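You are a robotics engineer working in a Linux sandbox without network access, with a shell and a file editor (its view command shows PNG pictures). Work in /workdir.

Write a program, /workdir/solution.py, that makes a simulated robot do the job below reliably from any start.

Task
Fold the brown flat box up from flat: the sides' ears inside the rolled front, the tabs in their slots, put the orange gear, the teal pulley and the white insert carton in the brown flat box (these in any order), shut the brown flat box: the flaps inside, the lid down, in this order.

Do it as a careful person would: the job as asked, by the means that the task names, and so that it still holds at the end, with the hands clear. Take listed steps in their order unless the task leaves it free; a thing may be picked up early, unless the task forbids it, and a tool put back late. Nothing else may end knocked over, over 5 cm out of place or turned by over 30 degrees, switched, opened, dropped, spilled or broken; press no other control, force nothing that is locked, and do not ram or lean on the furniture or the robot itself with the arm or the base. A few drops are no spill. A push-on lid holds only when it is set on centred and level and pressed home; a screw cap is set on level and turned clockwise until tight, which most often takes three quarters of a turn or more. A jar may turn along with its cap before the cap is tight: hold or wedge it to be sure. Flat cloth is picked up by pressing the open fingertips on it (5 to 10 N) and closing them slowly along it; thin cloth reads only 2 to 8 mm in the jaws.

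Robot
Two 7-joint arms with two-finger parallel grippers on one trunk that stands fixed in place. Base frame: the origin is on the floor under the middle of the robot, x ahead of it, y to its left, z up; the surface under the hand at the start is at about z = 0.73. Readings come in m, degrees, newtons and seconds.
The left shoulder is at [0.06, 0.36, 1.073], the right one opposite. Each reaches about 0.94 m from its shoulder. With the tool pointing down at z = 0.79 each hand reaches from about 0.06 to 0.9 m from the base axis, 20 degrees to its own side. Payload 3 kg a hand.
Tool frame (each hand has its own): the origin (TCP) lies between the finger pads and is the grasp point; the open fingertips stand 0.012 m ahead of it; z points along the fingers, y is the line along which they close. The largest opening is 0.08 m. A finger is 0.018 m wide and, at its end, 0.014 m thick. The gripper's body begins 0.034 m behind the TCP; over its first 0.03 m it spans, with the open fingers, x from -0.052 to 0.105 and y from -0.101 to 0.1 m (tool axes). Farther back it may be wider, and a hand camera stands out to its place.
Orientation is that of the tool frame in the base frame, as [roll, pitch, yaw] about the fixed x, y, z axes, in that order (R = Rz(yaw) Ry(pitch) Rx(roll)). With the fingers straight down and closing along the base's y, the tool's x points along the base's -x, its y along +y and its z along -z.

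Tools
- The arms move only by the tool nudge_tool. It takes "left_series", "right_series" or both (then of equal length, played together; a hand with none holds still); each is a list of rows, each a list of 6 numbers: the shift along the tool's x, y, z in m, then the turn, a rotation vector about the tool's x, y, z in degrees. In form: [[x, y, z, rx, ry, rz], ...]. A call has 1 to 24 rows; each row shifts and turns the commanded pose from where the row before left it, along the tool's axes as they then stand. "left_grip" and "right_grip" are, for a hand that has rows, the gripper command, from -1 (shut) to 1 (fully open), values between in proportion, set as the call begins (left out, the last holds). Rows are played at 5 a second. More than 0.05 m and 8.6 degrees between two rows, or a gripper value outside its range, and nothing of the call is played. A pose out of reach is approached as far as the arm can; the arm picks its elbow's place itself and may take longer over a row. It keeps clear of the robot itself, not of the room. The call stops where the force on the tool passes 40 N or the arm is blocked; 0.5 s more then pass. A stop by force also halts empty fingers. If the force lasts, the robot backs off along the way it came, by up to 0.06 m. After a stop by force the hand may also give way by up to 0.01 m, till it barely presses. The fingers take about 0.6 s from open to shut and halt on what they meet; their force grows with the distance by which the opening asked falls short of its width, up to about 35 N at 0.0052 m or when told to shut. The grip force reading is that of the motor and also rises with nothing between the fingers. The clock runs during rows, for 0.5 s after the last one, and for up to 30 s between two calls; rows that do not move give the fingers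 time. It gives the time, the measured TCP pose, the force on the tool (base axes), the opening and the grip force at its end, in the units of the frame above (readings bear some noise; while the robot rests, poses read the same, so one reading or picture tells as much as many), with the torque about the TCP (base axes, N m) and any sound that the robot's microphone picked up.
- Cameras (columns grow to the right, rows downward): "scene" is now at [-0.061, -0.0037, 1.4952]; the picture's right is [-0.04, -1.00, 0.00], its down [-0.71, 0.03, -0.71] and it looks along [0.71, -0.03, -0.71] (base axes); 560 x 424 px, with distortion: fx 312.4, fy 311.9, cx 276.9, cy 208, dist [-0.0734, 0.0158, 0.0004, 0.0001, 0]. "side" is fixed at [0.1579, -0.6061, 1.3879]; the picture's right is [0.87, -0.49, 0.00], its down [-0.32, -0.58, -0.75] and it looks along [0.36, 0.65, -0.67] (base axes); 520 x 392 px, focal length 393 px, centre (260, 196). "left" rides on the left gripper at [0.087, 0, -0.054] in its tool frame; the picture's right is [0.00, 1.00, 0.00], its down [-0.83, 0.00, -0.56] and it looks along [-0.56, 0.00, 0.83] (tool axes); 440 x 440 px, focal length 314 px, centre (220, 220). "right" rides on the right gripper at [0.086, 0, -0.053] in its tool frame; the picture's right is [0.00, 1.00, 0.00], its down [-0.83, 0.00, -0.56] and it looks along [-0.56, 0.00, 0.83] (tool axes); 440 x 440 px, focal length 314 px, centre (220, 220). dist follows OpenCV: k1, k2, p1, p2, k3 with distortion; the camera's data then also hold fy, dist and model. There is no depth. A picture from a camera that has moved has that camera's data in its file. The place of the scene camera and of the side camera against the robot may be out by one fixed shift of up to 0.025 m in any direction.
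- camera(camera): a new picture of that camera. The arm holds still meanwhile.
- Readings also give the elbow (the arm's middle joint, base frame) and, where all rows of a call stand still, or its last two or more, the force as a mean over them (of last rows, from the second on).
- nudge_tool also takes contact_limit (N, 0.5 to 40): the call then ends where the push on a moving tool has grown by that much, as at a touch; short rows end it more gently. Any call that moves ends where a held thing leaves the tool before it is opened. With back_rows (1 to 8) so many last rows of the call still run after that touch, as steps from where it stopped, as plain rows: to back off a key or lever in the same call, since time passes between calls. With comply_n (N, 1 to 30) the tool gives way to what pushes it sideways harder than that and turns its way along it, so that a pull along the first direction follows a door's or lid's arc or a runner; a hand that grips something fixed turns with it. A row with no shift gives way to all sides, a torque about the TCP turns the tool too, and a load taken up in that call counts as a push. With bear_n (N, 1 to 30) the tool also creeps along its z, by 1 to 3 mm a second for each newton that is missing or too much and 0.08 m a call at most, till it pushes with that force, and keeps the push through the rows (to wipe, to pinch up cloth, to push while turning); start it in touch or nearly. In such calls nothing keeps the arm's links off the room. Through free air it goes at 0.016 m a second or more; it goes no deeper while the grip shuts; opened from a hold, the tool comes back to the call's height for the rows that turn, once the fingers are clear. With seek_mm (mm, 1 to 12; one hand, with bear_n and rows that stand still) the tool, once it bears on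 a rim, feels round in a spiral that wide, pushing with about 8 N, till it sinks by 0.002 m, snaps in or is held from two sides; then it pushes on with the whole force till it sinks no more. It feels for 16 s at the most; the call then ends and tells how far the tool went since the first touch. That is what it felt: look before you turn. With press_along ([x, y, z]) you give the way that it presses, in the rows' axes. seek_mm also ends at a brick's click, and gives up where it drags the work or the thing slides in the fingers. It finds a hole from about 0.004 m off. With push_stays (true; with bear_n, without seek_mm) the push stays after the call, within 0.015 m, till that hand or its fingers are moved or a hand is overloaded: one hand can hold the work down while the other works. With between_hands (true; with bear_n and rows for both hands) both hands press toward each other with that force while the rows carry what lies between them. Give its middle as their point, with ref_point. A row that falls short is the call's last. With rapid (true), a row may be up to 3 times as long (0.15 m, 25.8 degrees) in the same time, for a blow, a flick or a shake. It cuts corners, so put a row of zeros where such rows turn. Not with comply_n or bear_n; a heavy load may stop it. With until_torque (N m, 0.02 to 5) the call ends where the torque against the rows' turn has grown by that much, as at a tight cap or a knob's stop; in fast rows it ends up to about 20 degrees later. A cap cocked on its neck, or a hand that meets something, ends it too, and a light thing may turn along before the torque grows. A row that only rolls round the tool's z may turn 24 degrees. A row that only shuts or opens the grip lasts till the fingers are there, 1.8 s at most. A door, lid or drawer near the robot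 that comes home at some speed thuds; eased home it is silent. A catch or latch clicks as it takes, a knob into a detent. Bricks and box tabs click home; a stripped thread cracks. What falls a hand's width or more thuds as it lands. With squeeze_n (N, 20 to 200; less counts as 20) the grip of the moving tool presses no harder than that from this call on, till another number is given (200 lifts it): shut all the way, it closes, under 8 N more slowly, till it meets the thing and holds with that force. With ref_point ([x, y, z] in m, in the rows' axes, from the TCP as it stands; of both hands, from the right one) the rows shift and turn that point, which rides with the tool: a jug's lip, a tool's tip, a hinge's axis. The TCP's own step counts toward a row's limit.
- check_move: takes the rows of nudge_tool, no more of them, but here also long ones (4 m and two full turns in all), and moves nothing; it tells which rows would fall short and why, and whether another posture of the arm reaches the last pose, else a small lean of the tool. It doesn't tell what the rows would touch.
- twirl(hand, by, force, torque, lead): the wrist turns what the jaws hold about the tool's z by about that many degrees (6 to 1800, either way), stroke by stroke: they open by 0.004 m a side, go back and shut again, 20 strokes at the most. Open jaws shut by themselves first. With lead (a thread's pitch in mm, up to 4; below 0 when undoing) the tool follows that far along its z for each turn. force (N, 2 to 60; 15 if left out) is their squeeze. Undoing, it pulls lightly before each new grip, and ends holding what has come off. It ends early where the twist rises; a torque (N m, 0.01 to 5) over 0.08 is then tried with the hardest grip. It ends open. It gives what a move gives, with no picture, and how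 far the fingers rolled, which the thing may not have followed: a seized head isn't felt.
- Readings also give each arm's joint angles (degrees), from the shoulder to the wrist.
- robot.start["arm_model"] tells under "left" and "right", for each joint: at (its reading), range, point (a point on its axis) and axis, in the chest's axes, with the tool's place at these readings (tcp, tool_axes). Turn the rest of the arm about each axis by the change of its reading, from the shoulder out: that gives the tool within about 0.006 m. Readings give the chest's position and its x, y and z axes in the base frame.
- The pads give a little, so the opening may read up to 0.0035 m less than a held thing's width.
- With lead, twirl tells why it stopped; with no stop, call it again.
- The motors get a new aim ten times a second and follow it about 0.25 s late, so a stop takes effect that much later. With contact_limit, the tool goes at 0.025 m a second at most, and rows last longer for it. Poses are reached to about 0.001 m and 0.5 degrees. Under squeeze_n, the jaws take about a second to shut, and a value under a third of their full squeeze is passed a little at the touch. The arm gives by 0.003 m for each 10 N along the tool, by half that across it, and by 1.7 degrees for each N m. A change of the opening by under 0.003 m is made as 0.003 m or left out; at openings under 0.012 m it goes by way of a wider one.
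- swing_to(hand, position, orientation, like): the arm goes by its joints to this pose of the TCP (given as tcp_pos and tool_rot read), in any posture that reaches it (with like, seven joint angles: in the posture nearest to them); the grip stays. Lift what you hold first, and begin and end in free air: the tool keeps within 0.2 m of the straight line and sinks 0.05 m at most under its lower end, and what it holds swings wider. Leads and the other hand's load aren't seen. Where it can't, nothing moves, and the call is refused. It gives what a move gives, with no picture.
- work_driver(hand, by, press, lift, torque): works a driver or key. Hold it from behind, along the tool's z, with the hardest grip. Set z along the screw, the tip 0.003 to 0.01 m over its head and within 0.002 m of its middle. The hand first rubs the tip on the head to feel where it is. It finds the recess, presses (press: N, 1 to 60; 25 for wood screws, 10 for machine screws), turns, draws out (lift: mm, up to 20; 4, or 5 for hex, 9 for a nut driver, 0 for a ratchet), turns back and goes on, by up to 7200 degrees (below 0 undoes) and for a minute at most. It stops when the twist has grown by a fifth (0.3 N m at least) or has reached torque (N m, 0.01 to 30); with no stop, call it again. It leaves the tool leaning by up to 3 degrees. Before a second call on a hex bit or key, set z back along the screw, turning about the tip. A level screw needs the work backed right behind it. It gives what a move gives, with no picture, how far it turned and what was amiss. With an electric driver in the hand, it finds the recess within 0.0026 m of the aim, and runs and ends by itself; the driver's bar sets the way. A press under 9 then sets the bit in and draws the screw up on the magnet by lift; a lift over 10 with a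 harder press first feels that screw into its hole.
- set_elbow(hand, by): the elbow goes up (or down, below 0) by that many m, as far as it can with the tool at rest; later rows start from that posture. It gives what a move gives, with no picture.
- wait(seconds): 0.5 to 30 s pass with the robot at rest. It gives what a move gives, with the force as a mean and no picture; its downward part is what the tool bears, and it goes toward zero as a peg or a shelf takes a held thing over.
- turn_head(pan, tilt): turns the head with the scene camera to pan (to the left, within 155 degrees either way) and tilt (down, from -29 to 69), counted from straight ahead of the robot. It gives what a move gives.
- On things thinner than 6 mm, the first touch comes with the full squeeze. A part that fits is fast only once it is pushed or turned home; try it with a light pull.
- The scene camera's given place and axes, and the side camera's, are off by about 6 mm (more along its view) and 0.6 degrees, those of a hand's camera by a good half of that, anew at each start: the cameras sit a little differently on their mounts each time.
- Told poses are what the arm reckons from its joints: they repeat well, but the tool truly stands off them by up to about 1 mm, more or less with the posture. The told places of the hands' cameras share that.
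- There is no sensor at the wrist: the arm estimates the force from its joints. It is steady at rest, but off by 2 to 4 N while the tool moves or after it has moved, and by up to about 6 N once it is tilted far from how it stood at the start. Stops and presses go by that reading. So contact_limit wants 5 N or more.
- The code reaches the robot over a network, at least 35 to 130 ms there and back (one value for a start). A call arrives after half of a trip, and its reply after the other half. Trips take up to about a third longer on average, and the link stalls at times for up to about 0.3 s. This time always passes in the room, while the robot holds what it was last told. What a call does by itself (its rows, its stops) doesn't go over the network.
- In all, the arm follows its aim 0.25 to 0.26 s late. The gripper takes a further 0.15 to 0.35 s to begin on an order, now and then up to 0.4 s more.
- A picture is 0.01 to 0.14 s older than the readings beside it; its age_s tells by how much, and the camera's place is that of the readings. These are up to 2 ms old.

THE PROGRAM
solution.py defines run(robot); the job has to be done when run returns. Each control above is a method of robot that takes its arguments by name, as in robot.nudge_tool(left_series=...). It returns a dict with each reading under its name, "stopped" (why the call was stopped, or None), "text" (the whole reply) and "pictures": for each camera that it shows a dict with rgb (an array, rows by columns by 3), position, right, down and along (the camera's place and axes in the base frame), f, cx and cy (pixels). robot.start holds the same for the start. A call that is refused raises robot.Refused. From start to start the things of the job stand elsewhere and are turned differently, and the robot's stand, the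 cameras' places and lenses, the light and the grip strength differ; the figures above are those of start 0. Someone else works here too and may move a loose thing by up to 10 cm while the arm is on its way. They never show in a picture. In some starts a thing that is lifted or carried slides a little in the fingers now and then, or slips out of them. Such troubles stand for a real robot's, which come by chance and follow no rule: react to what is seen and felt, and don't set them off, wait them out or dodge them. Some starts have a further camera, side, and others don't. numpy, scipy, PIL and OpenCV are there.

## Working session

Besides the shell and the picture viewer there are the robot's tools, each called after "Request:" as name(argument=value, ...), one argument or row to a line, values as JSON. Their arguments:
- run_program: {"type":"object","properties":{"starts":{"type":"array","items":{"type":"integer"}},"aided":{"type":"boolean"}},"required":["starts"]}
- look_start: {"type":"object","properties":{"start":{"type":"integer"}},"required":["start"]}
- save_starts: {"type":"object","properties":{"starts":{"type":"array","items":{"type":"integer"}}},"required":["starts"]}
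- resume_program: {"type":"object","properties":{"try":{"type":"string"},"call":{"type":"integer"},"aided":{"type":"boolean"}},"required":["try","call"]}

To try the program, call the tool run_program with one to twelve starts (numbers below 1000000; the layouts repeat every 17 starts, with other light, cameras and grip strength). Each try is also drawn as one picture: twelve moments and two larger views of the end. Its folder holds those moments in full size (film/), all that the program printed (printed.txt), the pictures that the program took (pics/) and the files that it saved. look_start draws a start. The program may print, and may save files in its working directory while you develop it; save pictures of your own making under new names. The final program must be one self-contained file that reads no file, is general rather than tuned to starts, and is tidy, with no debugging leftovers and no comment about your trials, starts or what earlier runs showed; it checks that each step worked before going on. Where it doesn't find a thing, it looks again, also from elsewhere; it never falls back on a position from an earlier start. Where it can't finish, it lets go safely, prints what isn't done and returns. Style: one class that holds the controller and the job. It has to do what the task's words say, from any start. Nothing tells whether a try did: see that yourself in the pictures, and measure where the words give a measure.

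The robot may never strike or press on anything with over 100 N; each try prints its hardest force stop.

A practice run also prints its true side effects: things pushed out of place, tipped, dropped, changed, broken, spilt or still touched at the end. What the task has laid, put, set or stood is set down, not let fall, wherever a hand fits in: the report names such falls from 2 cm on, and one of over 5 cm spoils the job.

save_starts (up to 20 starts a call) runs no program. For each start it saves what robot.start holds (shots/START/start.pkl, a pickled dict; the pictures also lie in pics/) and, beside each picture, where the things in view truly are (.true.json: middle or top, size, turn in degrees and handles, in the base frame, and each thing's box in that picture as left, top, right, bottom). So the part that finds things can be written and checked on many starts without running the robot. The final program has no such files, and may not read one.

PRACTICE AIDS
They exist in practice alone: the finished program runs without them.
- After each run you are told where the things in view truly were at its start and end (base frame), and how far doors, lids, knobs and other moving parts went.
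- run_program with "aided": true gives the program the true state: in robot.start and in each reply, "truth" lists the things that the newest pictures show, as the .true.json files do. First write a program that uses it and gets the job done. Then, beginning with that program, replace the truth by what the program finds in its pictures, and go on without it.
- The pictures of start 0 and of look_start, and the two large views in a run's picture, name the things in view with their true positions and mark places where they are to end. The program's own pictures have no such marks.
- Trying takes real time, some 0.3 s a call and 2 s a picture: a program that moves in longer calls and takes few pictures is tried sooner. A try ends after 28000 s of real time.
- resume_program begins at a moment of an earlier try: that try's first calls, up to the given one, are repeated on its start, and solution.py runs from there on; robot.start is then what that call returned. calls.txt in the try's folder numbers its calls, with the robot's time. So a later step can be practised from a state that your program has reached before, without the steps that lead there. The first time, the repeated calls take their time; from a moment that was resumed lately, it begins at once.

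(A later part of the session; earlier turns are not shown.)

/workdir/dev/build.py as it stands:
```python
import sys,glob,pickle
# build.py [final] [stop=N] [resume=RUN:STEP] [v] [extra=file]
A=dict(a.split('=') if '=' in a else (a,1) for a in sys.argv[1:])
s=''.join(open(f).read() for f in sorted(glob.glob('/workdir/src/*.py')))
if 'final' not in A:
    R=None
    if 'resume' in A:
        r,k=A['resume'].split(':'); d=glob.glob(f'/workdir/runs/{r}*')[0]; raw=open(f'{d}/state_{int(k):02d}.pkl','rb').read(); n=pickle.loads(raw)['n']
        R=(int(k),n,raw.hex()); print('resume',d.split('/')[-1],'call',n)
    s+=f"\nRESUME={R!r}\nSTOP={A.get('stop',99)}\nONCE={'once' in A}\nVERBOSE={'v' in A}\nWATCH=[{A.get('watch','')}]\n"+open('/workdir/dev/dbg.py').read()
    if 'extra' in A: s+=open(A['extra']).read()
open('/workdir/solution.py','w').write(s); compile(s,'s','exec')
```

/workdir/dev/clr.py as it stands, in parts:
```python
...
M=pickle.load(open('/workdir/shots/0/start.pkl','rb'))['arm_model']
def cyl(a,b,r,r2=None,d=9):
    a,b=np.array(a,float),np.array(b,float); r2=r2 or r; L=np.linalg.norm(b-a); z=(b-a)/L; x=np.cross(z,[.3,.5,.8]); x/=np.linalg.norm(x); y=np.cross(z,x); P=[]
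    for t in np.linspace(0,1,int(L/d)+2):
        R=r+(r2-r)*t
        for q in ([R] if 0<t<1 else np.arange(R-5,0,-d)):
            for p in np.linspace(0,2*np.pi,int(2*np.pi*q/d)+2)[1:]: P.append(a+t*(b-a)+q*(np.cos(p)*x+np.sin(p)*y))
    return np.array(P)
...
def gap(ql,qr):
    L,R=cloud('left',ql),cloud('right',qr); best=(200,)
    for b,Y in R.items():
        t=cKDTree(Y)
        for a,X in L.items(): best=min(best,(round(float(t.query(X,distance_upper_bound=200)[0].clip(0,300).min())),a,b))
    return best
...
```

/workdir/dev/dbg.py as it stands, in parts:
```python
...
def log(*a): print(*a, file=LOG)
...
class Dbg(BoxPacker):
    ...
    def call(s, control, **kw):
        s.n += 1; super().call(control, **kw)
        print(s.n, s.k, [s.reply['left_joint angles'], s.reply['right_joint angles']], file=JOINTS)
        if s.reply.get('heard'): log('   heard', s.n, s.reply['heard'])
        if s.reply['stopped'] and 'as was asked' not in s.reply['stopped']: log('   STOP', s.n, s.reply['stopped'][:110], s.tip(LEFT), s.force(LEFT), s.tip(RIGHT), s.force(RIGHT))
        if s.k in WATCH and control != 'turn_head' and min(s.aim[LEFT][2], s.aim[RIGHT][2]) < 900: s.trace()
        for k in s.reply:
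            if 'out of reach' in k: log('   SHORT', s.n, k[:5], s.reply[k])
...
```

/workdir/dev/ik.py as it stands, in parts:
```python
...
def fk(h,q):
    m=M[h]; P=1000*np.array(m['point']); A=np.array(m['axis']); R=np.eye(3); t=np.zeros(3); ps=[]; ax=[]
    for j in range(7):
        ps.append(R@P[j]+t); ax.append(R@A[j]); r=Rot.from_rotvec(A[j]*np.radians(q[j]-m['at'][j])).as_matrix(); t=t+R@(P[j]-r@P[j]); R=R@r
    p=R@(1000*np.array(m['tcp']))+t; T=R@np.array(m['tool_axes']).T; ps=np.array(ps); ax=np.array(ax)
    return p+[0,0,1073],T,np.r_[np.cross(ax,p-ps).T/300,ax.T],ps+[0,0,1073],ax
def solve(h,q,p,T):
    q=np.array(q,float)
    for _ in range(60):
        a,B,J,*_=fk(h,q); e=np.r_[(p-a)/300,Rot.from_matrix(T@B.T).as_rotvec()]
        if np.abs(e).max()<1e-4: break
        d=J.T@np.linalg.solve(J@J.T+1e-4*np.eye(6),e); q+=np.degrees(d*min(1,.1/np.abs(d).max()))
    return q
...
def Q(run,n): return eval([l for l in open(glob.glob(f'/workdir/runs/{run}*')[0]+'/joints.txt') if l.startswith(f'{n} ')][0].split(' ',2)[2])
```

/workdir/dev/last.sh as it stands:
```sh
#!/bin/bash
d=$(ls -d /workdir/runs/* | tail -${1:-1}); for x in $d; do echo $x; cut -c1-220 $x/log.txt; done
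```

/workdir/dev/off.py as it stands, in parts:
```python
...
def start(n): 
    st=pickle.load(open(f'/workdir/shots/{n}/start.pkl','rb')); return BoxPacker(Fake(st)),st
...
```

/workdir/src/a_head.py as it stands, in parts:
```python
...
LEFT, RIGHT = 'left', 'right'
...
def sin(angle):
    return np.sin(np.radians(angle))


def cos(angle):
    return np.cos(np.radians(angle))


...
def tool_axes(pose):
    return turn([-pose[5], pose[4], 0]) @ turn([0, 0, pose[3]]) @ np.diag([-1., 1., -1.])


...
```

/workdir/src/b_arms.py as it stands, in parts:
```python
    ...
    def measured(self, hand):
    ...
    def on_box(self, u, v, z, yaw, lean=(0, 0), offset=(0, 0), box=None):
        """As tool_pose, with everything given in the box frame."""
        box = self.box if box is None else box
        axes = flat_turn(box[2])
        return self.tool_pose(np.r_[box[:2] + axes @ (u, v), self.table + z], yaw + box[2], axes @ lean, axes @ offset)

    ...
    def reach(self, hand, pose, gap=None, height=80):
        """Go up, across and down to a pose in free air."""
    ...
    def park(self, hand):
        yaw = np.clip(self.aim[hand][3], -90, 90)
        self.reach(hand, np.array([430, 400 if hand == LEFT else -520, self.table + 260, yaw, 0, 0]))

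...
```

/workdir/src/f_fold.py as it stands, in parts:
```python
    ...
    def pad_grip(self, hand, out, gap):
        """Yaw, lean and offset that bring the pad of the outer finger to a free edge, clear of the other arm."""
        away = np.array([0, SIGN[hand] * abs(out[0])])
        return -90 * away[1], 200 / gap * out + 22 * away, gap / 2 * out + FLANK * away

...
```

```bash
cd /workdir && cat >> dev/ik.py <<'E'
def sw(h,q):
    p,T,_,ps,ax=fk(h,q); S=np.array([60,360*(1 if h=='left' else -1),1073.]); a=ps[4]-S; a/=np.linalg.norm(a); e=ps[3]-S; up=np.array([0,0,1.])-a*a[2]; up/=np.linalg.norm(up); side=np.cross(up,a)*(1 if h=='left' else -1)
    return np.degrees(np.arctan2(e@side,e@up))
def swings(run,every=12):
    J=[l.split(' ',2) for l in open(glob.glob(f'/workdir/runs/{run}*')[0]+'/joints.txt')]
    for i,h in enumerate(('left','right')):
        D={}
        for n,k,q in J: D.setdefault(k,[]).append(sw(h,eval(q)[i]))
        print(h,' '.join('%s:%.0f..%.0f'%(k,min(v),max(v)) for k,v in D.items()))
E
python3 - <<'E'
exec(open('/workdir/dev/ik.py').read())
for r in ('060_start0','060_start12','060_start15'): swings(r)
E
grep -E "^(1[0-9]|4[3-9]) " runs/060_start8/joints.txt | cut -c1-130
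```

```text
left 0:3..11 1:-3..-3 2:-3..23 4:8..13 5:0..11 6:2..2 7:2..2 8:2..2 9:-29..2 10:-24..-8 11:-17..-6 12:-22..-8
right 0:-8..23 1:23..23 2:-21..20 4:-8..20 5:-11..-3 6:-8..3 7:-32..-12 8:-28..-13 9:-8..-8 10:-8..-8 11:-8..-8 12:-8..-8
left 0:3..24 1:2..2 2:16..34 4:41..43 5:31..43 6:31..32 7:31..31 8:31..31 9:10..32 10:-15..5 11:-3..7 12:-5..6 13:0..6 14:8..9 15:-2..8 16:-4..-2 17:-11..8 19:18..19 20:19..19 21:16..20 22:19..57 23:27..57
right 0:-16..7 1:7..7 2:-3..11 4:-4..11 5:-6..4 6:-5..9 7:-29..-8 8:-24..-9 9:-5..-3 10:-4..-3 11:-4..-4 12:-4..-4 13:-5..9 14:-2..11 15:10..11 16:11..11 17:10..11 19:-5..10 20:-5..-1 21:-13..-4 22:-26..-2 23:-13..-3
left 0:2..21 1:-8..-8 2:-8..32 4:20..24 5:11..24 6:13..13 7:12..13 8:12..13 9:-16..13 10:-15..4 11:-5..5 12:-7..4 13:2..4 14:6..6 15:-3..6 16:-4..-0 17:-11..8 19:-6..21 20:21..22 21:20..25 22:23..54 23:-34..54
right 0:-14..11 1:11..11 2:-1..10 4:-3..10 5:-4..7 6:-4..13 7:-27..-5 8:-24..-7 9:0..1 10:1..2 11:1..2 12:1..2 13:1..5 14:3..11 15:6..6 16:6..6 17:6..6 19:-3..22 20:9..24 21:4..14 22:-6..12 23:-5..19
11 0 [[-2.8, -24.2, -3.4, 156.6, -1.9, 47.7, -4.6], [50.0, -17.0, -33.3, 145.0, -12.3, 50.0, 15.3]]
13 0 [[-2.8, -24.2, -3.4, 156.6, -1.9, 47.7, -4.6], [49.5, 10.9, -49.9, 146.5, 18.5, 27.9, -116.1]]
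15 0 [[-2.8, -24.2, -3.4, 156.6, -1.9, 47.7, -4.6], [28.3, -29.3, -51.9, 150.2, -29.2, 52.5, -91.0]]
16 0 [[49.8, 42.5, -0.8, 82.4, 0.6, 55.3, 118.8], [28.2, -29.4, -51.8, 150.3, -29.2, 52.5, -90.9]]
18 0 [[36.0, 18.6, 12.7, 104.5, -4.6, 57.2, 40.5], [28.2, -29.3, -51.8, 150.3, -29.2, 52.5, -91.0]]
43 0 [[-10.0, -25.0, 4.1, 157.6, 2.3, 47.0, -97.7], [118.1, 23.1, -141.0, 150.7, 18.8, 49.6, -127.8]]
45 0 [[-10.0, -25.0, 4.1, 157.6, 2.3, 47.0, -97.7], [150.3, -40.5, -125.6, 124.5, -52.5, 42.1, -22.1]]
46 0 [[-10.0, -25.0, 4.1, 157.6, 2.3, 47.0, -97.7], [150.2, -52.0, -126.8, 121.6, -66.2, 43.3, -14.7]]
47 0 [[-10.0, -25.0, 4.1, 157.6, 2.3, 47.0, -97.7], [149.7, -57.0, -126.7, 119.6, -71.3, 45.0, -12.7]]
48 0 [[-10.0, -25.0, 4.1, 157.6, 2.3, 47.0, -97.7], [142.9, -50.4, -116.9, 123.4, -63.5, 49.8, -16.4]]
49 0 [[-10.0, -25.0, 4.1, 157.6, 2.3, 47.0, -97.6], [163.6, -30.1, -130.2, 119.4, -32.2, 45.0, 118.6]]
```

```bash
cd /workdir && cat >> dev/ik.py <<'E'
def to_swivel(h,q,S):
    p,T,*_=fk(h,q); x=np.array(q,float)
    for _ in range(30):
        e=S-sw(h,x)
        if abs(e)<1.5: break
        v=np.linalg.svd(fk(h,x)[2])[2][-1]; g=sw(h,x+v)-sw(h,x)
        x=solve(h,x+v*np.clip(e/g,-12,12),p,T)
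    return x
E
cat > /tmp/a.py <<'E'
exec(open('/workdir/dev/ik.py').read())
S=float(sys.argv[1])
for run in ('060_start0','060_start10','060_start12','060_start14','060_start15'):
    J=[l.split(' ',2) for l in open(glob.glob(f'/workdir/runs/{run}*')[0]+'/joints.txt')]; best={}; lim=set()
    for n,k,q in J:
        ql,qr=eval(q)
        if np.linalg.norm(fk('left',ql)[0]-fk('right',qr)[0])>330: continue
        a,b=to_swivel('left',ql,S),to_swivel('right',qr,S); g=gap(a,b)
        if g[0]<25: best[k]=min(best.get(k,(999,)),(*g,n))
        for h,x in (('left',a),('right',b)):
            r=np.array(M[h]['range']); bad=np.where((x<r[:,0]+5)|(x>r[:,1]-5))[0]
            if len(bad): lim.add((k,h[0],int(bad[0])+1))
    print(S,run,' '.join('%s:%d %s-%s@%s'%(k,*v) for k,v in best.items()),'LIM',sorted(lim))
E
(OMP_NUM_THREADS=1 python3 /tmp/a.py 22 > /tmp/a22 &  OMP_NUM_THREADS=1 python3 /tmp/a.py 35 > /tmp/a35; wait); cat /tmp/a22 /tmp/a35
```

```text
22.0 060_start0 4:20 l5-l5@79 LIM [('10', 'l', 7), ('8', 'r', 7)]
22.0 060_start10 19:14 hand-hand@331 20:15 hand-hand@358 21:4 hand-hand@426 LIM [('10', 'l', 7), ('8', 'r', 7)]
22.0 060_start12 19:5 l5-l5@298 20:14 hand-hand@332 21:4 hand-hand@367 LIM [('10', 'l', 7), ('8', 'r', 7)]
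22.0 060_start14 19:5 l5-l5@289 20:16 l6-l5@326 21:5 hand-hand@365 LIM [('10', 'l', 7), ('8', 'r', 7)]
22.0 060_start15 19:13 hand-hand@353 20:17 hand-hand@376 21:9 hand-hand@415 LIM [('10', 'l', 7), ('8', 'r', 7)]
35.0 060_start0  LIM [('10', 'l', 7), ('8', 'r', 7)]
35.0 060_start10 19:14 hand-hand@331 20:15 hand-hand@358 21:4 hand-hand@426 LIM [('10', 'l', 7), ('8', 'r', 7)]
35.0 060_start12 19:17 hand-hand@305 20:14 hand-hand@332 21:4 hand-hand@367 LIM [('10', 'l', 7), ('8', 'r', 7)]
35.0 060_start14 19:15 hand-hand@300 20:17 hand-hand@328 21:5 hand-hand@365 LIM [('10', 'l', 7), ('8', 'r', 7)]
35.0 060_start15 19:13 hand-hand@353 20:17 hand-hand@376 21:9 hand-hand@415 LIM [('10', 'l', 7), ('8', 'r', 7)]
```

```bash
cd /workdir && cat > dev/x_elbow.py <<'E'
def run(robot):
    b = Dbg(robot)
    def show(t, h=LEFT): log(t, b.reply['time'], 1000 * np.array(b.reply[h + '_elbow']), b.reply[h + '_joint angles'], b.measured(h), b.reply['text'][:0])
    b.park(RIGHT)
    b.reach(LEFT, np.array([600, -50, 900, -90, 0, 20.])); show('at')
    for by in (-0.03, -0.03, 0.2, -0.03, 0.2):
        try: b.call('set_elbow', hand=LEFT, by=by); show(by)
        except robot.Refused as e: log('refused', e)
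    log(b.reply['text'][:300])
    b.reach(LEFT, np.array([600, 50, 900, 100, 0, 0.])); b.reach(LEFT, np.array([600, 50, 900, 0, 0, 0.])); show('at')
    for by in (-0.03, 0.2, -0.03):
        try: b.call('set_elbow', hand=LEFT, by=by); show(by)
        except robot.Refused as e: log('refused', e)
    for like in ([0, 50, 60, 100, -60, 60, 0], [-20, 60, 90, 100, -90, 80, 0], [60, 50, -50, 100, 40, 60, 0]):
        try: b.call('swing_to', hand=LEFT, position=b.reply['left_tcp_pos'], orientation=b.reply['left_tool_rot'], like=like); show(like)
        except robot.Refused as e: log('refused', e)
    log(b.reply['text'][:300])
    b.aim[LEFT] = b.measured(LEFT); b.park(LEFT); show('park'); b.reach(LEFT, np.array([600, 50, 900, 0, 0, 0.])); show('back')
E
python3 dev/build.py extra=dev/x_elbow.py
```

```text
(no output)
```

Request:
run_program(
  starts=[0],
  aided=true,
)

```text
start 0: the program ran to its end; ended at 43 s after 18 calls; force stops 0; side effects: none; picture: runs/061_start0/film.png
truly, at the start (base frame, m): brown flat box middle [0.545, -0.053, 0.731], turned 163.0 degrees; orange gear middle [0.502, 0.215, 0.741], turned 60.0 degrees; brown flat box inside top [0.544, -0.054, 0.733], turned 163.0 degrees; teal pulley middle [0.651, 0.23, 0.74], turned 124.0 degrees; white insert carton middle [0.733, 0.132, 0.74], turned -92.0 degrees; brown flat box left back ear middle [0.618, -0.193, 0.731], turned to 0.0 degrees (shut 90.0, open 0.0); brown flat box back wall middle [0.511, -0.16, 0.731], turned to -0.0 degrees (shut 90.0, open 0.0); brown flat box left lid wing middle [0.575, -0.295, 0.731], turned to 0.0 degrees (shut 90.0, open 0.0); brown flat box left side middle [0.652, -0.086, 0.731], turned to 0.0 degrees (shut 90.0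, open 0.0); brown flat box right front ear middle [0.471, 0.088, 0.731], turned to -0.0 degrees (shut 90.0, open 0.0); brown flat box lid middle [0.479, -0.262, 0.731], turned to -0.0 degrees (shut 90.0, open 0.0); brown flat box inner wall middle [0.595, 0.109, 0.731], turned to -0.0 degrees (shut 90.0, open 0.0); brown flat box wall top middle [0.587, 0.082, 0.731], turned to -0.0 degrees (shut 90.0, open 0.0); brown flat box right back ear middle [0.404, -0.126, 0.731], turned to 0.0 degrees (shut 90.0, open 0.0); brown flat box front wall middle [0.578, 0.055, 0.731], turned to -0.0 degrees (shut 90.0, open 0.0); brown flat box right lid wing middle [0.381, -0.234, 0.731], turned to 0.0 degrees (shut 90.0, open 0.0)
truly, at the end (base frame, m): brown flat box middle [0.545, -0.053, 0.731], turned 163.0 degrees; orange gear middle [0.502, 0.215, 0.741], turned 60.0 degrees; brown flat box inside top [0.544, -0.054, 0.733], turned 163.0 degrees; teal pulley middle [0.651, 0.23, 0.74], turned 124.0 degrees; white insert carton middle [0.733, 0.132, 0.74], turned -92.0 degrees; brown flat box front wall middle [0.578, 0.055, 0.731], turned to -0.0 degrees (shut 90.0, open 0.0); brown flat box wall top middle [0.587, 0.082, 0.731], turned to -0.0 degrees (shut 90.0, open 0.0); brown flat box inner wall middle [0.595, 0.109, 0.731], turned to -0.0 degrees (shut 90.0, open 0.0); brown flat box left front ear middle [0.685, 0.021, 0.731], turned to -0.0 degrees (shut 90.0, open 0.0); brown flat box right front ear middle [0.471, 0.088, 0.731], turned to -0.0 degrees (shut 90.0, open 0.0); brown flat box left side middle [0.652, -0.086, 0.731], turned to 0.0 degrees (shut 90.0, open 0.0); brown flat box right side middle [0.438, -0.019, 0.731], turned to 0.0 degrees (shut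 90.0, open 0.0); brown flat box back wall middle [0.511, -0.16, 0.731], turned to -0.0 degrees (shut 90.0, open 0.0); brown flat box left back ear middle [0.618, -0.193, 0.731], turned to 0.0 degrees (shut 90.0, open 0.0); brown flat box lid flap middle [0.448, -0.36, 0.731], turned to 0.0 degrees (shut 90.0, open 0.0); brown flat box right back ear middle [0.404, -0.126, 0.731], turned to 0.0 degrees (shut 90.0, open 0.0)
truly, parts that move: brown flat box left back ear turns from 90 (shut) to 0 (open) degrees: 0 at the start, 0 to 0 on the way, 0 at the end; brown flat box back wall turns from 90 (shut) to 0 (open) degrees: -0 at the start, -0 to -0 on the way, -0 at the end; brown flat box left lid wing turns from 90 (shut) to 0 (open) degrees: 0 at the start, 0 to 0 on the way, 0 at the end; brown flat box left side turns from 90 (shut) to 0 (open) degrees: 0 at the start, 0 to 0 on the way, 0 at the end; brown flat box right front ear turns from 90 (shut) to 0 (open) degrees: -0 at the start, -0 to -0 on the way, -0 at the end; brown flat box lid turns from 90 (shut) to 0 (open) degrees: -0 at the start, -0 to -0 on the way, -0 at the end; brown flat box inner wall turns from 90 (shut) to 0 (open) degrees: -0 at the start, -0 to -0 on the way, -0 at the end; brown flat box wall top turns from 90 (shut) to 0 (open) degrees: -0 at the start, -0 to -0 on the way, -0 at the end
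```

```bash
cd /workdir && dev/last.sh; python3 - <<'E'
exec(open('/workdir/dev/ik.py').read())
for l in open(sorted(glob.glob('/workdir/runs/*'))[-1]+'/joints.txt'): print('%.0f'%sw('left',eval(l.split(' ',2)[2])[0]),end=' ')
E
```

```text
/workdir/runs/061_start0
at 6.0 [ 271.1  263.1 1303. ] [18.4, 31.2, 18.1, 106.7, 14.0, 33.0, -68.1] [600.3 -50.4 900.4 -90.2   0.1  20.2] 
-0.03 7.5 [ 313.9  331.  1275.8] [-6.8, 40.4, 45.4, 106.7, -18.5, 33.4, -46.9] [599.9 -49.9 900.1 -90.   -0.2  20. ] 
-0.03 8.7 [ 336.   367.1 1248. ] [-15.8, 48.6, 56.4, 105.4, -35.4, 37.7, -36.7] [600.  -50.  900.1 -90.   -0.1  20. ] 
   SHORT 5 left  row 1
0.2 10.5 [ 274.   269.2 1302.1] [15.9, 31.5, 20.8, 107.0, 11.3, 32.5, -66.1] [600.3 -50.2 900.2 -89.9  -0.1  20.1] 
-0.03 11.9 [ 314.   331.8 1276. ] [-6.9, 40.5, 45.5, 106.7, -18.7, 33.4, -46.8] [599.8 -50.2 900.  -90.   -0.2  20. ] 
   SHORT 7 left  row 1
0.2 13.3 [ 278.9  275.9 1299.9] [12.8, 32.2, 24.1, 107.1, 8.0, 32.2, -64.0] [600.1 -50.2 900.1 -90.   -0.1  20.1] 
time: 13.3
left_tcp_pos: [0.6001, -0.0502, 0.9001]
left_tool_rot: [179.9, 20.1, 90.0]
left_wrist_force: [-0.2, -1.7, 1.1]
left_ft_torque: [0.32, 0.14, 0.21]
left_grip_width: 0.0801
left_grip_force: 0.1
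left_joint angles: [12.8, 32.2, 24.1, 107.1, 8.0, 32.2, -64.0]
left_elbow: [0.2789, 0.2759, 1.2999
at 23.5 [ 231.  241. 1324.] [38.6, 25.2, -9.4, 110.8, 5.9, 44.4, 25.6] [600.7  50.9 900.4  -0.2   0.    0.2] 
-0.03 25.2 [ 183.9  157.9 1297.8] [73.5, 35.6, -48.1, 109.1, 34.4, 50.6, 7.9] [601.1  50.7 900.1  -0.1   0.    0.2] 
   SHORT 12 left  row 1
0.2 26.7 [ 222.9  225.1 1322. ] [46.5, 26.1, -17.8, 110.7, 11.2, 44.8, 22.3] [601.2  50.9 899.9  -0.1   0.    0.1] 
-0.03 28.3 [ 182.9  157.1 1297. ] [74.0, 35.9, -48.5, 109.1, 34.8, 50.8, 7.7] [600.3  49.7 900.2  -0.1   0.    0.2] 
[0, 50, 60, 100, -60, 60, 0] 31.2 [ 268.9  305.9 1317.9] [4.5, 27.8, 27.1, 110.3, -17.2, 45.8, 41.0] [600.4  49.9 900.1  -0.   -0.   -0. ] 
[-20, 60, 90, 100, -90, 80, 0] 32.6 [ 297.1  355.1 1298. ] [-13.8, 35.5, 47.9, 109.1, -33.8, 50.5, 51.2] [600.6  50.  900.2  -0.    0.    0.1] 
[60, 50, -50, 100, 40, 60, 0] 36.3 [ 179.9  151.1 1293. ] [75.6, 37.1, -50.5, 108.7, 36.5, 51.9, 6.7] [600.8  49.6 900.7  -0.2   0.1   0.1] 
time: 36.3
left_tcp_pos: [0.6008, 0.0496, 0.9007]
left_tool_rot: [-179.9, -0.1, 179.8]
left_wrist_force: [-0.1, -0.4, -1.0]
left_ft_torque: [0.1, 0.08, -0.05]
left_grip_width: 0.0801
left_grip_force: 0.1
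left_joint angles: [75.6, 37.1, -50.5, 108.7, 36.5, 51.9, 6.7]
left_elbow: [0.1799, 0.1511, 1.29
park 39.0 [  23.2  233.  1371.9] [131.8, 32.5, -136.7, 155.8, 28.1, 52.7, -27.9] [428.4 399.7 988.7  -0.2   0.    0.3] 
back 42.5 [ 180.9  150.9 1292.9] [75.2, 37.1, -50.2, 108.8, 36.1, 51.5, 7.1] [602.2  52.4 899.4   0.1  -0.1  -0.2] 
-1 9 27 39 11 28 13 -8 -13 -4 -26 -8 -26 12 26 -28 -24 -28 
```

```bash
cd /workdir && python3 - <<'E'
exec(open('/workdir/dev/ik.py').read())
np.set_printoptions(precision=0,suppress=True,linewidth=200)
for run,n in (('060_start0',79),('060_start0',103),('060_start10',299),('060_start12',306)):
    for h,q in zip(('left','right'),Q(run,n)):
        o=[]
        for a,b in ((-25,35),(0,35),(15,35)):
            A,B=to_swivel(h,q,a),to_swivel(h,q,b); o.append((fk(h,(A+B)/2)[0]-fk(h,A)[0]))
        print(h,*o)
E
```

```text
left [ -53.   78. -113.] [-15.  26. -47.] [ -3.   6. -16.]
right [ -71.  -45. -113.] [-25.  -9. -46.] [ -8.   1. -13.]
left [ -75.   54. -107.] [-27.   3. -41.] [-12.  -5. -12.]
right [-43. -71. -73.] [ -4. -25. -21.] [ 4. -7. -4.]
left [-31.  28. -71.] [-15.   3. -25.] [-5. -1. -7.]
right [ -94.  -64. -113.] [-23. -15. -44.] [ -5.   2. -13.]
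left [-28.  29. -70.] [-14.   3. -23.] [-6. -0. -7.]
right [-113.  -63. -105.] [-30. -23. -50.] [  0.   1. -14.]
```

```bash
cd /workdir
cat > dev/hh.py <<'E'
exec(open('/workdir/dev/off.py').read())
from clr import box as bx, cyl, cKDTree
H=np.r_[bx((-20,20),(-101,101),(-34,-60),d=5),bx((-31,31),(-100,100),(-60,-100),d=5),bx((-52,-20),(-25,25),(-44,-90),d=5),bx((30,105),(-22,22),(-57,-85),d=5),cyl((0,0,-100),(0,0,-280),44)]
b,_=start(0); b.box=np.zeros(3); b.table=0
def pts(p): return p[:3]+H@tool_axes(p).T
def hh(p,q):
    X,Y=pts(p),pts(q); d,i=cKDTree(Y).query(X); k=d.argmin(); return round(d[k]),H[k],H[i[k]]
E
python3 - <<'E'
exec(open('/workdir/dev/hh.py').read())
out=np.array([0,-1.])
for hv,hl,hu in ((-185,22,0),(-185,22,20),(-195,22,25),(-175,22,0)):
  for gap in (60,80):
    for lu in (0,-30,-45):
        o=[]
        for top in (28,40,48):
            yaw,lean,off=b.pad_grip(RIGHT,out,gap); r=40
            o.append(hh(b.on_box(hu,hv,6.3,-90,(0,hl)),b.on_box(lu,-300.8-r*cos(top),r*sin(top),yaw,lean,off)))
        print(hv,hl,hu,gap,lu,[x[0] for x in o],o[-1][1:])
E
```

```text
-185 22 0 60 0 [1, 1, 1] (array([-52. ,  -2.3, -48.6]), array([  2.2,  91.1, -34. ]))
-185 22 0 60 -30 [2, 2, 2] (array([-52. , -11.4, -62.4]), array([-20. ,  96.1, -47. ]))
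-185 22 0 60 -45 [1, 1, 1] (array([-42.9, -25. , -53.2]), array([-20., 101., -34.]))
-185 22 0 80 0 [1, 0, 0] (array([-52. ,  -2.3, -76.2]), array([  2.2,  91.1, -60. ]))
-185 22 0 80 -30 [2, 1, 1] (array([-52. ,   2.3, -85.4]), array([-31. ,  95.1, -68.9]))
-185 22 0 80 -45 [1, 0, 0] (array([-52. , -25. , -76.2]), array([-20. ,  91.1, -60. ]))
-185 22 20 60 0 [2, 2, 2] (array([-42.9, -25. , -53.2]), array([  6.7, 101. , -34. ]))
-185 22 20 60 -30 [5, 5, 3] (array([-52. , -25. , -76.2]), array([-26.2, 100. , -60. ]))
-185 22 20 60 -45 [11, 10, 9] (array([-52. , -25. , -76.2]), array([-31., 100., -60.]))
-185 22 20 80 0 [2, 1, 1] (array([-52. ,  11.4, -85.4]), array([-31. ,  95.1, -68.9]))
-185 22 20 80 -30 [1, 2, 1] (array([-52. , -25. , -76.2]), array([-26.2,  90.2, -60. ]))
-185 22 20 80 -45 [9, 7, 3] (array([-31. , -80.5, -60. ]), array([ 15.6, 101. , -38.3]))
-195 22 25 60 0 [1, 2, 2] (array([-52. ,  -6.8, -62.4]), array([-20. ,  86.2, -47. ]))
-195 22 25 60 -30 [2, 1, 1] (array([-47.4, -25. , -85.4]), array([-31. , 100. , -64.4]))
-195 22 25 60 -45 [12, 7, 3] (array([-31. , -85.4, -60. ]), array([ 15.6, 101. , -34. ]))
-195 22 25 80 0 [1, 1, 1] (array([-42.9,   6.8, -90. ]), array([-31. ,  95.1, -68.9]))
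-195 22 25 80 -30 [1, 1, 1] (array([-42.9, -25. , -90. ]), array([-31. ,  95.1, -68.9]))
-195 22 25 80 -45 [1, 1, 1] (array([-21.5, -85.4, -60. ]), array([ 15.6, 101. , -34. ]))
-175 22 0 60 0 [6, 2, 2] (array([-52. ,  -2.3, -48.6]), array([  2.2, 101. , -34. ]))
-175 22 0 60 -30 [6, 2, 2] (array([-52. , -11.4, -48.6]), array([-20., 101., -34.]))
-175 22 0 60 -45 [6, 2, 2] (array([-52. , -25. , -48.6]), array([-20., 101., -34.]))
-175 22 0 80 0 [1, 0, 0] (array([-52. ,  -2.3, -76.2]), array([  2.2, 101. , -60. ]))
-175 22 0 80 -30 [2, 1, 1] (array([-52. , -11.4, -76.2]), array([-20., 101., -60.]))
-175 22 0 80 -45 [1, 0, 0] (array([-52. , -25. , -76.2]), array([-20., 101., -60.]))
```

```bash
cd /workdir; wc -l src/*.py; cat src/a_head.py src/b_arms.py
```

```text
  117 src/a_head.py
  154 src/b_arms.py
  208 src/c_sight.py
   36 src/d_things.py
   89 src/e_look.py
  259 src/f_fold.py
  121 src/g_pack.py
  123 src/h_shut.py
   70 src/z_job.py
 1177 total
"""Fold a flat mailer box, pack three things into it and shut it.

Lengths are in mm, angles in degrees.  The box frame has its origin on the
table under the middle of the base: u runs to the far side wall, v to the front
(the robot's left), and the lid lies towards -v.  A hand pose is
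(x, y, z, yaw, lean x, lean y): the tool points down, is turned by yaw, and its
upper end is then leant towards the given direction.
"""
import contextlib
import itertools
from functools import partial

import cv2
import numpy as np
from scipy.optimize import least_squares
from scipy.spatial.transform import Rotation

LEFT, RIGHT = 'left', 'right'
OTHER = {LEFT: RIGHT, RIGHT: LEFT}
SIGN = {LEFT: 1, RIGHT: -1}
TIP = 12.4          # fingertips ahead of the TCP
FLANK = 8.8         # half the width of a finger
FINGER = 14.2       # thickness of a finger
CARD = 3.0
HALF = 86.5         # middle of the base to its creases
GEAR, PULLEY, CARTON = 'orange gear', 'teal pulley', 'white insert carton'
RADIUS = {GEAR: 23.5, PULLEY: 21.0, CARTON: 31.0}
BERTH = {GEAR: (-33, -28), PULLEY: (33, -28), CARTON: (0, 27)}


def sin(angle):
    return np.sin(np.radians(angle))


def cos(angle):
    return np.cos(np.radians(angle))


def turn(vector):
    """Matrix of a rotation vector given in degrees."""
    return cv2.Rodrigues(np.radians(np.asarray(vector, float)))[0]


def flat_turn(angle):
    return np.array([[cos(angle), -sin(angle)], [sin(angle), cos(angle)]])


def tool_axes(pose):
    return turn([-pose[5], pose[4], 0]) @ turn([0, 0, pose[3]]) @ np.diag([-1., 1., -1.])


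def die_line():
    """Panels of the blank: parent, point on the crease, way out from it, outline, printed disc."""
    def mirrored(*half):
        return [(s * u, v) for u, v in half for s in (1, -1)]

    panels = {
        'base': (None, (0, 0), (0, 0), mirrored((HALF, HALF), (HALF, -HALF)), None),
        'front': ('base', (0, HALF), (0, 1), mirrored((87.5, HALF), (88, 138.5)), (0, 112)),
        'rim': ('front', (0, 137.7), (0, 1), mirrored((84, 137.7), (84, 144.1)), None),
        'inner wall': ('rim', (0, 144.1), (0, 1), mirrored((84, 144.1), (81, 193.5)), (0, 170.4)),
        'back': ('base', (0, -HALF), (0, -1), mirrored((87, -HALF), (87, -138.5)), (0, -112.2)),
        'lid': ('back', (0, -137.8), (0, -1), mirrored((83.3, -137.8), (83.3, -301.3)), None),
        'flap': ('lid', (0, -300.8), (0, -1), mirrored((77.7, -300.8), (65.8, -343.7)), (0, -322.1))}
    side = [(HALF, 83.2), (137.5, 83.2), (137.5, -83.2), (HALF, -83.2)]
    ear = [(89.4, 83.2), (135.8, 83.2), (135.8, 123.2), (125.5, 143), (89.4, 143)]
    tab = [(30, 193.5), (32, 196.6), (63, 196.6), (65, 193.5)]
    wing = [(82, -144.3), (91, -146), (100, -151.6), (108, -161), (115, -171.8), (125.5, -192.3),
            (125.5, -277.7), (82, -294.5)]
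    for name, s in (('near', -1), ('far', 1)):
        panels[name + ' side'] = ('base', (s * HALF, 0), (s, 0), np.multiply(side, (s, 1)), (s * 111.9, 0))
        panels[name + ' tab'] = ('inner wall', (0, 193.5), (0, 1), np.multiply(tab, (s, 1)), None)
        panels[name + ' wing'] = ('lid', (s * 82, 0), (s, 0), np.multiply(wing, (s, 1)), (s * 103.5, -219.3))
        for end, t in (('front', 1), ('back', -1)):
            panels[f'{name} {end} ear'] = (name + ' side', (0, t * 83.2), (0, t), np.multiply(ear, (s, t)),
                                           (s * 112.7, t * 113))
    return panels


PANELS = die_line()

# What a stage needs of the box's place: hand places within reach (hand, u, v, lean), and strips
# (half width, from v, to v) that the box covers and that the fingers use.
STAGES = {
    'tray': {'reach': [(LEFT, 0, 22, 30), (LEFT, 87, 123, 0), (LEFT, 66, 49, 0), (LEFT, 0, 60, 0),
                       (RIGHT, 106, 20, 0), (RIGHT, 106, -40, -15)],
             'covers': [(138, -143, 143), (84, 0, 197), (126, -345, -143)],
             'uses': [(165, -55, 35), (12, 0, 226)]},
    'lid': {'reach': [(LEFT, 35, -30, 0), (LEFT, 0, -185, 22), (LEFT, 0, -155, 18), (RIGHT, 95, -215, -15)],
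            'covers': [(90, -143, 90), (126, -345, -143)],
            'uses': [(100, -90, 110), (150, -255, -200)]}}


class BoxPacker:
    """Controller for both arms, the models of what they see, and the job."""

    def __init__(self, robot):
        self.robot = robot
        self.reply = robot.start
        self.table = 730.0
        self.edge = 0.0                     # x of the table's near edge
        self.box = np.zeros(3)              # x, y, yaw
        self.angle = dict.fromkeys(PANELS, 0.0)
        self.loose = set()                  # folded panels whose angles are followed in the pictures
        self.stage = 'tray'
        self.things = {}                    # x, y, yaw of the things that still lie on the table
        self.packed = {}                    # u, v of the things in the box
        self.sure_table = np.zeros(2)       # range of y that is known to be table
        self.clicks = 0
        self.mount = {camera: np.zeros(6) for camera in (LEFT, RIGHT, 'scene')}
        self.grey = {camera: np.zeros(2, np.float32) for camera in self.mount}
        self.aim = {hand: np.zeros(6) for hand in OTHER}
        self.held = None                    # hand and place by which the box is held down
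        self.rest_force = np.zeros(3)
        for hand in OTHER:
            self.aim[hand] = self.measured(hand)

    # ------------------------------------------------------------------ arms

    def call(self, control, **arguments):
        self.reply = getattr(self.robot, control)(**arguments)
        self.clicks += str(self.reply.get('heard', '')).count('click')

    def measured(self, hand):
        axes = Rotation.from_euler('xyz', self.reply[hand + '_tool_rot'], degrees=True).as_matrix()
        up = -axes[:, 2]
        lean = np.degrees(up[:2] / np.sinc(np.arccos(min(up[2], 1.0)) / np.pi))
        upright = turn([-lean[1], lean[0], 0]).T @ axes
        yaw = np.degrees(np.arctan2(-upright[1, 0], -upright[0, 0]))
        yaw += 360 * round((self.aim[hand][3] - yaw) / 360)
        return np.r_[1000 * np.array(self.reply[hand + '_tcp_pos']), yaw, lean]

    def opening(self, hand):
        return 1000 * self.reply[hand + '_grip_width']

    def force(self, hand):
        """Force on the tool in box axes."""
        return turn([0, 0, -self.box[2]]) @ self.reply[hand + '_wrist_force']

    def tool_pose(self, point, yaw, lean=(0, 0), offset=(0, 0)):
        """Pose that puts the fingertips' middle, moved by offset within their plane, at a point of the base frame."""
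        pose = np.r_[point, yaw, lean].astype(float)
        pose[:3] -= turn([-pose[5], pose[4], 0]) @ [offset[0], offset[1], -TIP]
        return pose

    def on_box(self, u, v, z, yaw, lean=(0, 0), offset=(0, 0), box=None):
        """As tool_pose, with everything given in the box frame."""
        box = self.box if box is None else box
        axes = flat_turn(box[2])
        return self.tool_pose(np.r_[box[:2] + axes @ (u, v), self.table + z], yaw + box[2], axes @ lean, axes @ offset)

    def tip(self, hand, offset=(0, 0)):
        """Where the fingertips (moved by offset) are, in the box frame."""
        pose, axes = self.measured(hand), flat_turn(self.box[2])
        point = pose[:3] + turn([-pose[5], pose[4], 0]) @ np.r_[axes @ offset, -TIP]
        return np.r_[axes.T @ (point[:2] - self.box[:2]), point[2] - self.table]

    @staticmethod
    def slack(hand, pose):
        """By how much the arm could stretch beyond a pose (or each of many)."""
        tilt = np.radians(np.linalg.norm(pose[..., 4:], axis=-1, keepdims=True))
        up = np.concatenate([np.radians(pose[..., 4:]) * np.sinc(tilt / np.pi), np.cos(tilt)], -1)
        span = np.array([60, 360 * SIGN[hand], 1073]) - pose[..., :3] - 207 * up
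        along = (span * up).sum(-1)
        return 719 - np.hypot(along, np.sqrt((span * span).sum(-1) - along ** 2) - 88)

    def play(self, paths, **options):
        """Send equally long lists of poses, one row each.  False if a contact limit ended the move."""
        for first in range(0, len(next(iter(paths.values()))), 24):
            series = {}
            for hand, path in paths.items():
                rows = series[hand + '_series'] = []
                for pose in path[first:first + 24]:
                    back = tool_axes(self.aim[hand]).T
                    twist = Rotation.from_matrix(back @ tool_axes(pose)).as_rotvec(degrees=True)
                    rows.append(np.r_[back @ (pose[:3] - self.aim[hand][:3]) / 1000, twist].tolist())
                    self.aim[hand] = pose
            self.call('nudge_tool', **series, **options)
            why = self.reply['stopped'] or next((key for key in self.reply if 'out of reach' in key), None)
            if why:
                self.aim, self.held = {hand: self.measured(hand) for hand in OTHER}, None
                if 'as was asked' not in why:
                    raise RuntimeError(why)
                return False
        return True

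    def move(self, hand, *poses, step=40.0, gap=None, free=False, **options):
        """Go through the poses.  After a free move the aim is set to where the hand truly is."""
        path, last = [], self.aim[hand]
        for pose in poses:
            change = pose - last
            count = max(np.linalg.norm(change[:3]) / step, (abs(change[3]) + np.linalg.norm(change[4:])) / 8, 1)
            path += list(np.linspace(last, pose, int(np.ceil(count)) + 1)[1:])
            last = pose
        if gap is not None:
            options = {hand + '_grip': float(np.clip(gap / 40 - 1, -1, 1)), 'squeeze_n': 200, **options}
        arrived = self.play({hand: path}, **options)
        if free:
            self.aim[hand] = self.measured(hand)
        return arrived

    def insist(self, hand, pose, **options):
        """Move on to a pose even when card that only brushes both fingers is reported as dropped."""
        held, other = self.held, self.aim[OTHER[hand]]
        for repeat in range(8):
            try:
                if repeat and held:
                    self.move(OTHER[hand], other, step=4)
                    self.held = held
                return self.move(hand, pose, **options)
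            except RuntimeError as stop:
                if 'left the tool' not in str(stop):
                    raise
        raise RuntimeError('the fingers keep losing the card')

    def move_both(self, left, right, rows):
        self.play({hand: np.linspace(self.aim[hand], pose, rows + 1)[1:]
                   for hand, pose in ((LEFT, left), (RIGHT, right))})

    def jaws(self, hand, gap, **options):
        self.insist(hand, self.aim[hand], gap=gap, **options)

    def raised(self, pose, height):
        return np.r_[pose[:2], max(pose[2], self.table + height + TIP), pose[3:]]

    def rise(self, hand, height=80):
        """Back out along the fingers."""
        if self.held and self.held[0] == hand:
            self.held = None
        way = self.table + height + TIP - self.aim[hand][2]
        if way > 2:
            axis = tool_axes(self.aim[hand])[:, 2]
            self.move(hand, self.aim[hand] + np.r_[way * axis / min(axis[2], -0.8), 0, 0, 0], free=True)

    def reach(self, hand, pose, gap=None, height=80):
        """Go up, across and down to a pose in free air."""
        self.rise(hand, height)
        self.move(hand, self.raised(pose, height), gap=gap, free=True)
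        if gap is not None and abs(self.opening(hand) - gap) > 4:
            self.jaws(hand, gap)
        if pose[2] < self.table + height + TIP:
            self.move(hand, pose, free=True)

    def park(self, hand):
        yaw = np.clip(self.aim[hand][3], -90, 90)
        self.reach(hand, np.array([430, 400 if hand == LEFT else -520, self.table + 260, yaw, 0, 0]))

    def hold(self, hand, u, v, lean, gap=80):
        """Press the box onto the table with both fingertips, the hand leaning to its own side."""
        if self.held == (hand, u, v):
            return
        def pose(z):
            return self.on_box(u, v, CARD + FLANK * sin(lean) + z, -90 * SIGN[hand], (0, SIGN[hand] * lean))

        self.reach(hand, pose(5), gap)
        self.rest_force = self.force(hand)
        self.move(hand, pose(-3), step=4)
        self.press(hand)
        self.held = (hand, u, v)

    def press(self, hand, sideways=(0, 0), down=26):
        """Move the aim of a hand in contact until it bears the given force."""
        for _ in range(4):
            force = self.force(hand) - self.rest_force
            missing = np.r_[sideways, min(down, force[2] + 18)] - force
            if np.abs(missing).max() < 2.5:
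                break
            self.move(hand, self.aim[hand] - np.r_[0.37 * turn([0, 0, self.box[2]]) @ missing, 0, 0, 0], step=3)
        if (self.force(hand) - self.rest_force)[2] < down / 2:
            raise RuntimeError('the holding hand finds nothing to press on')
```

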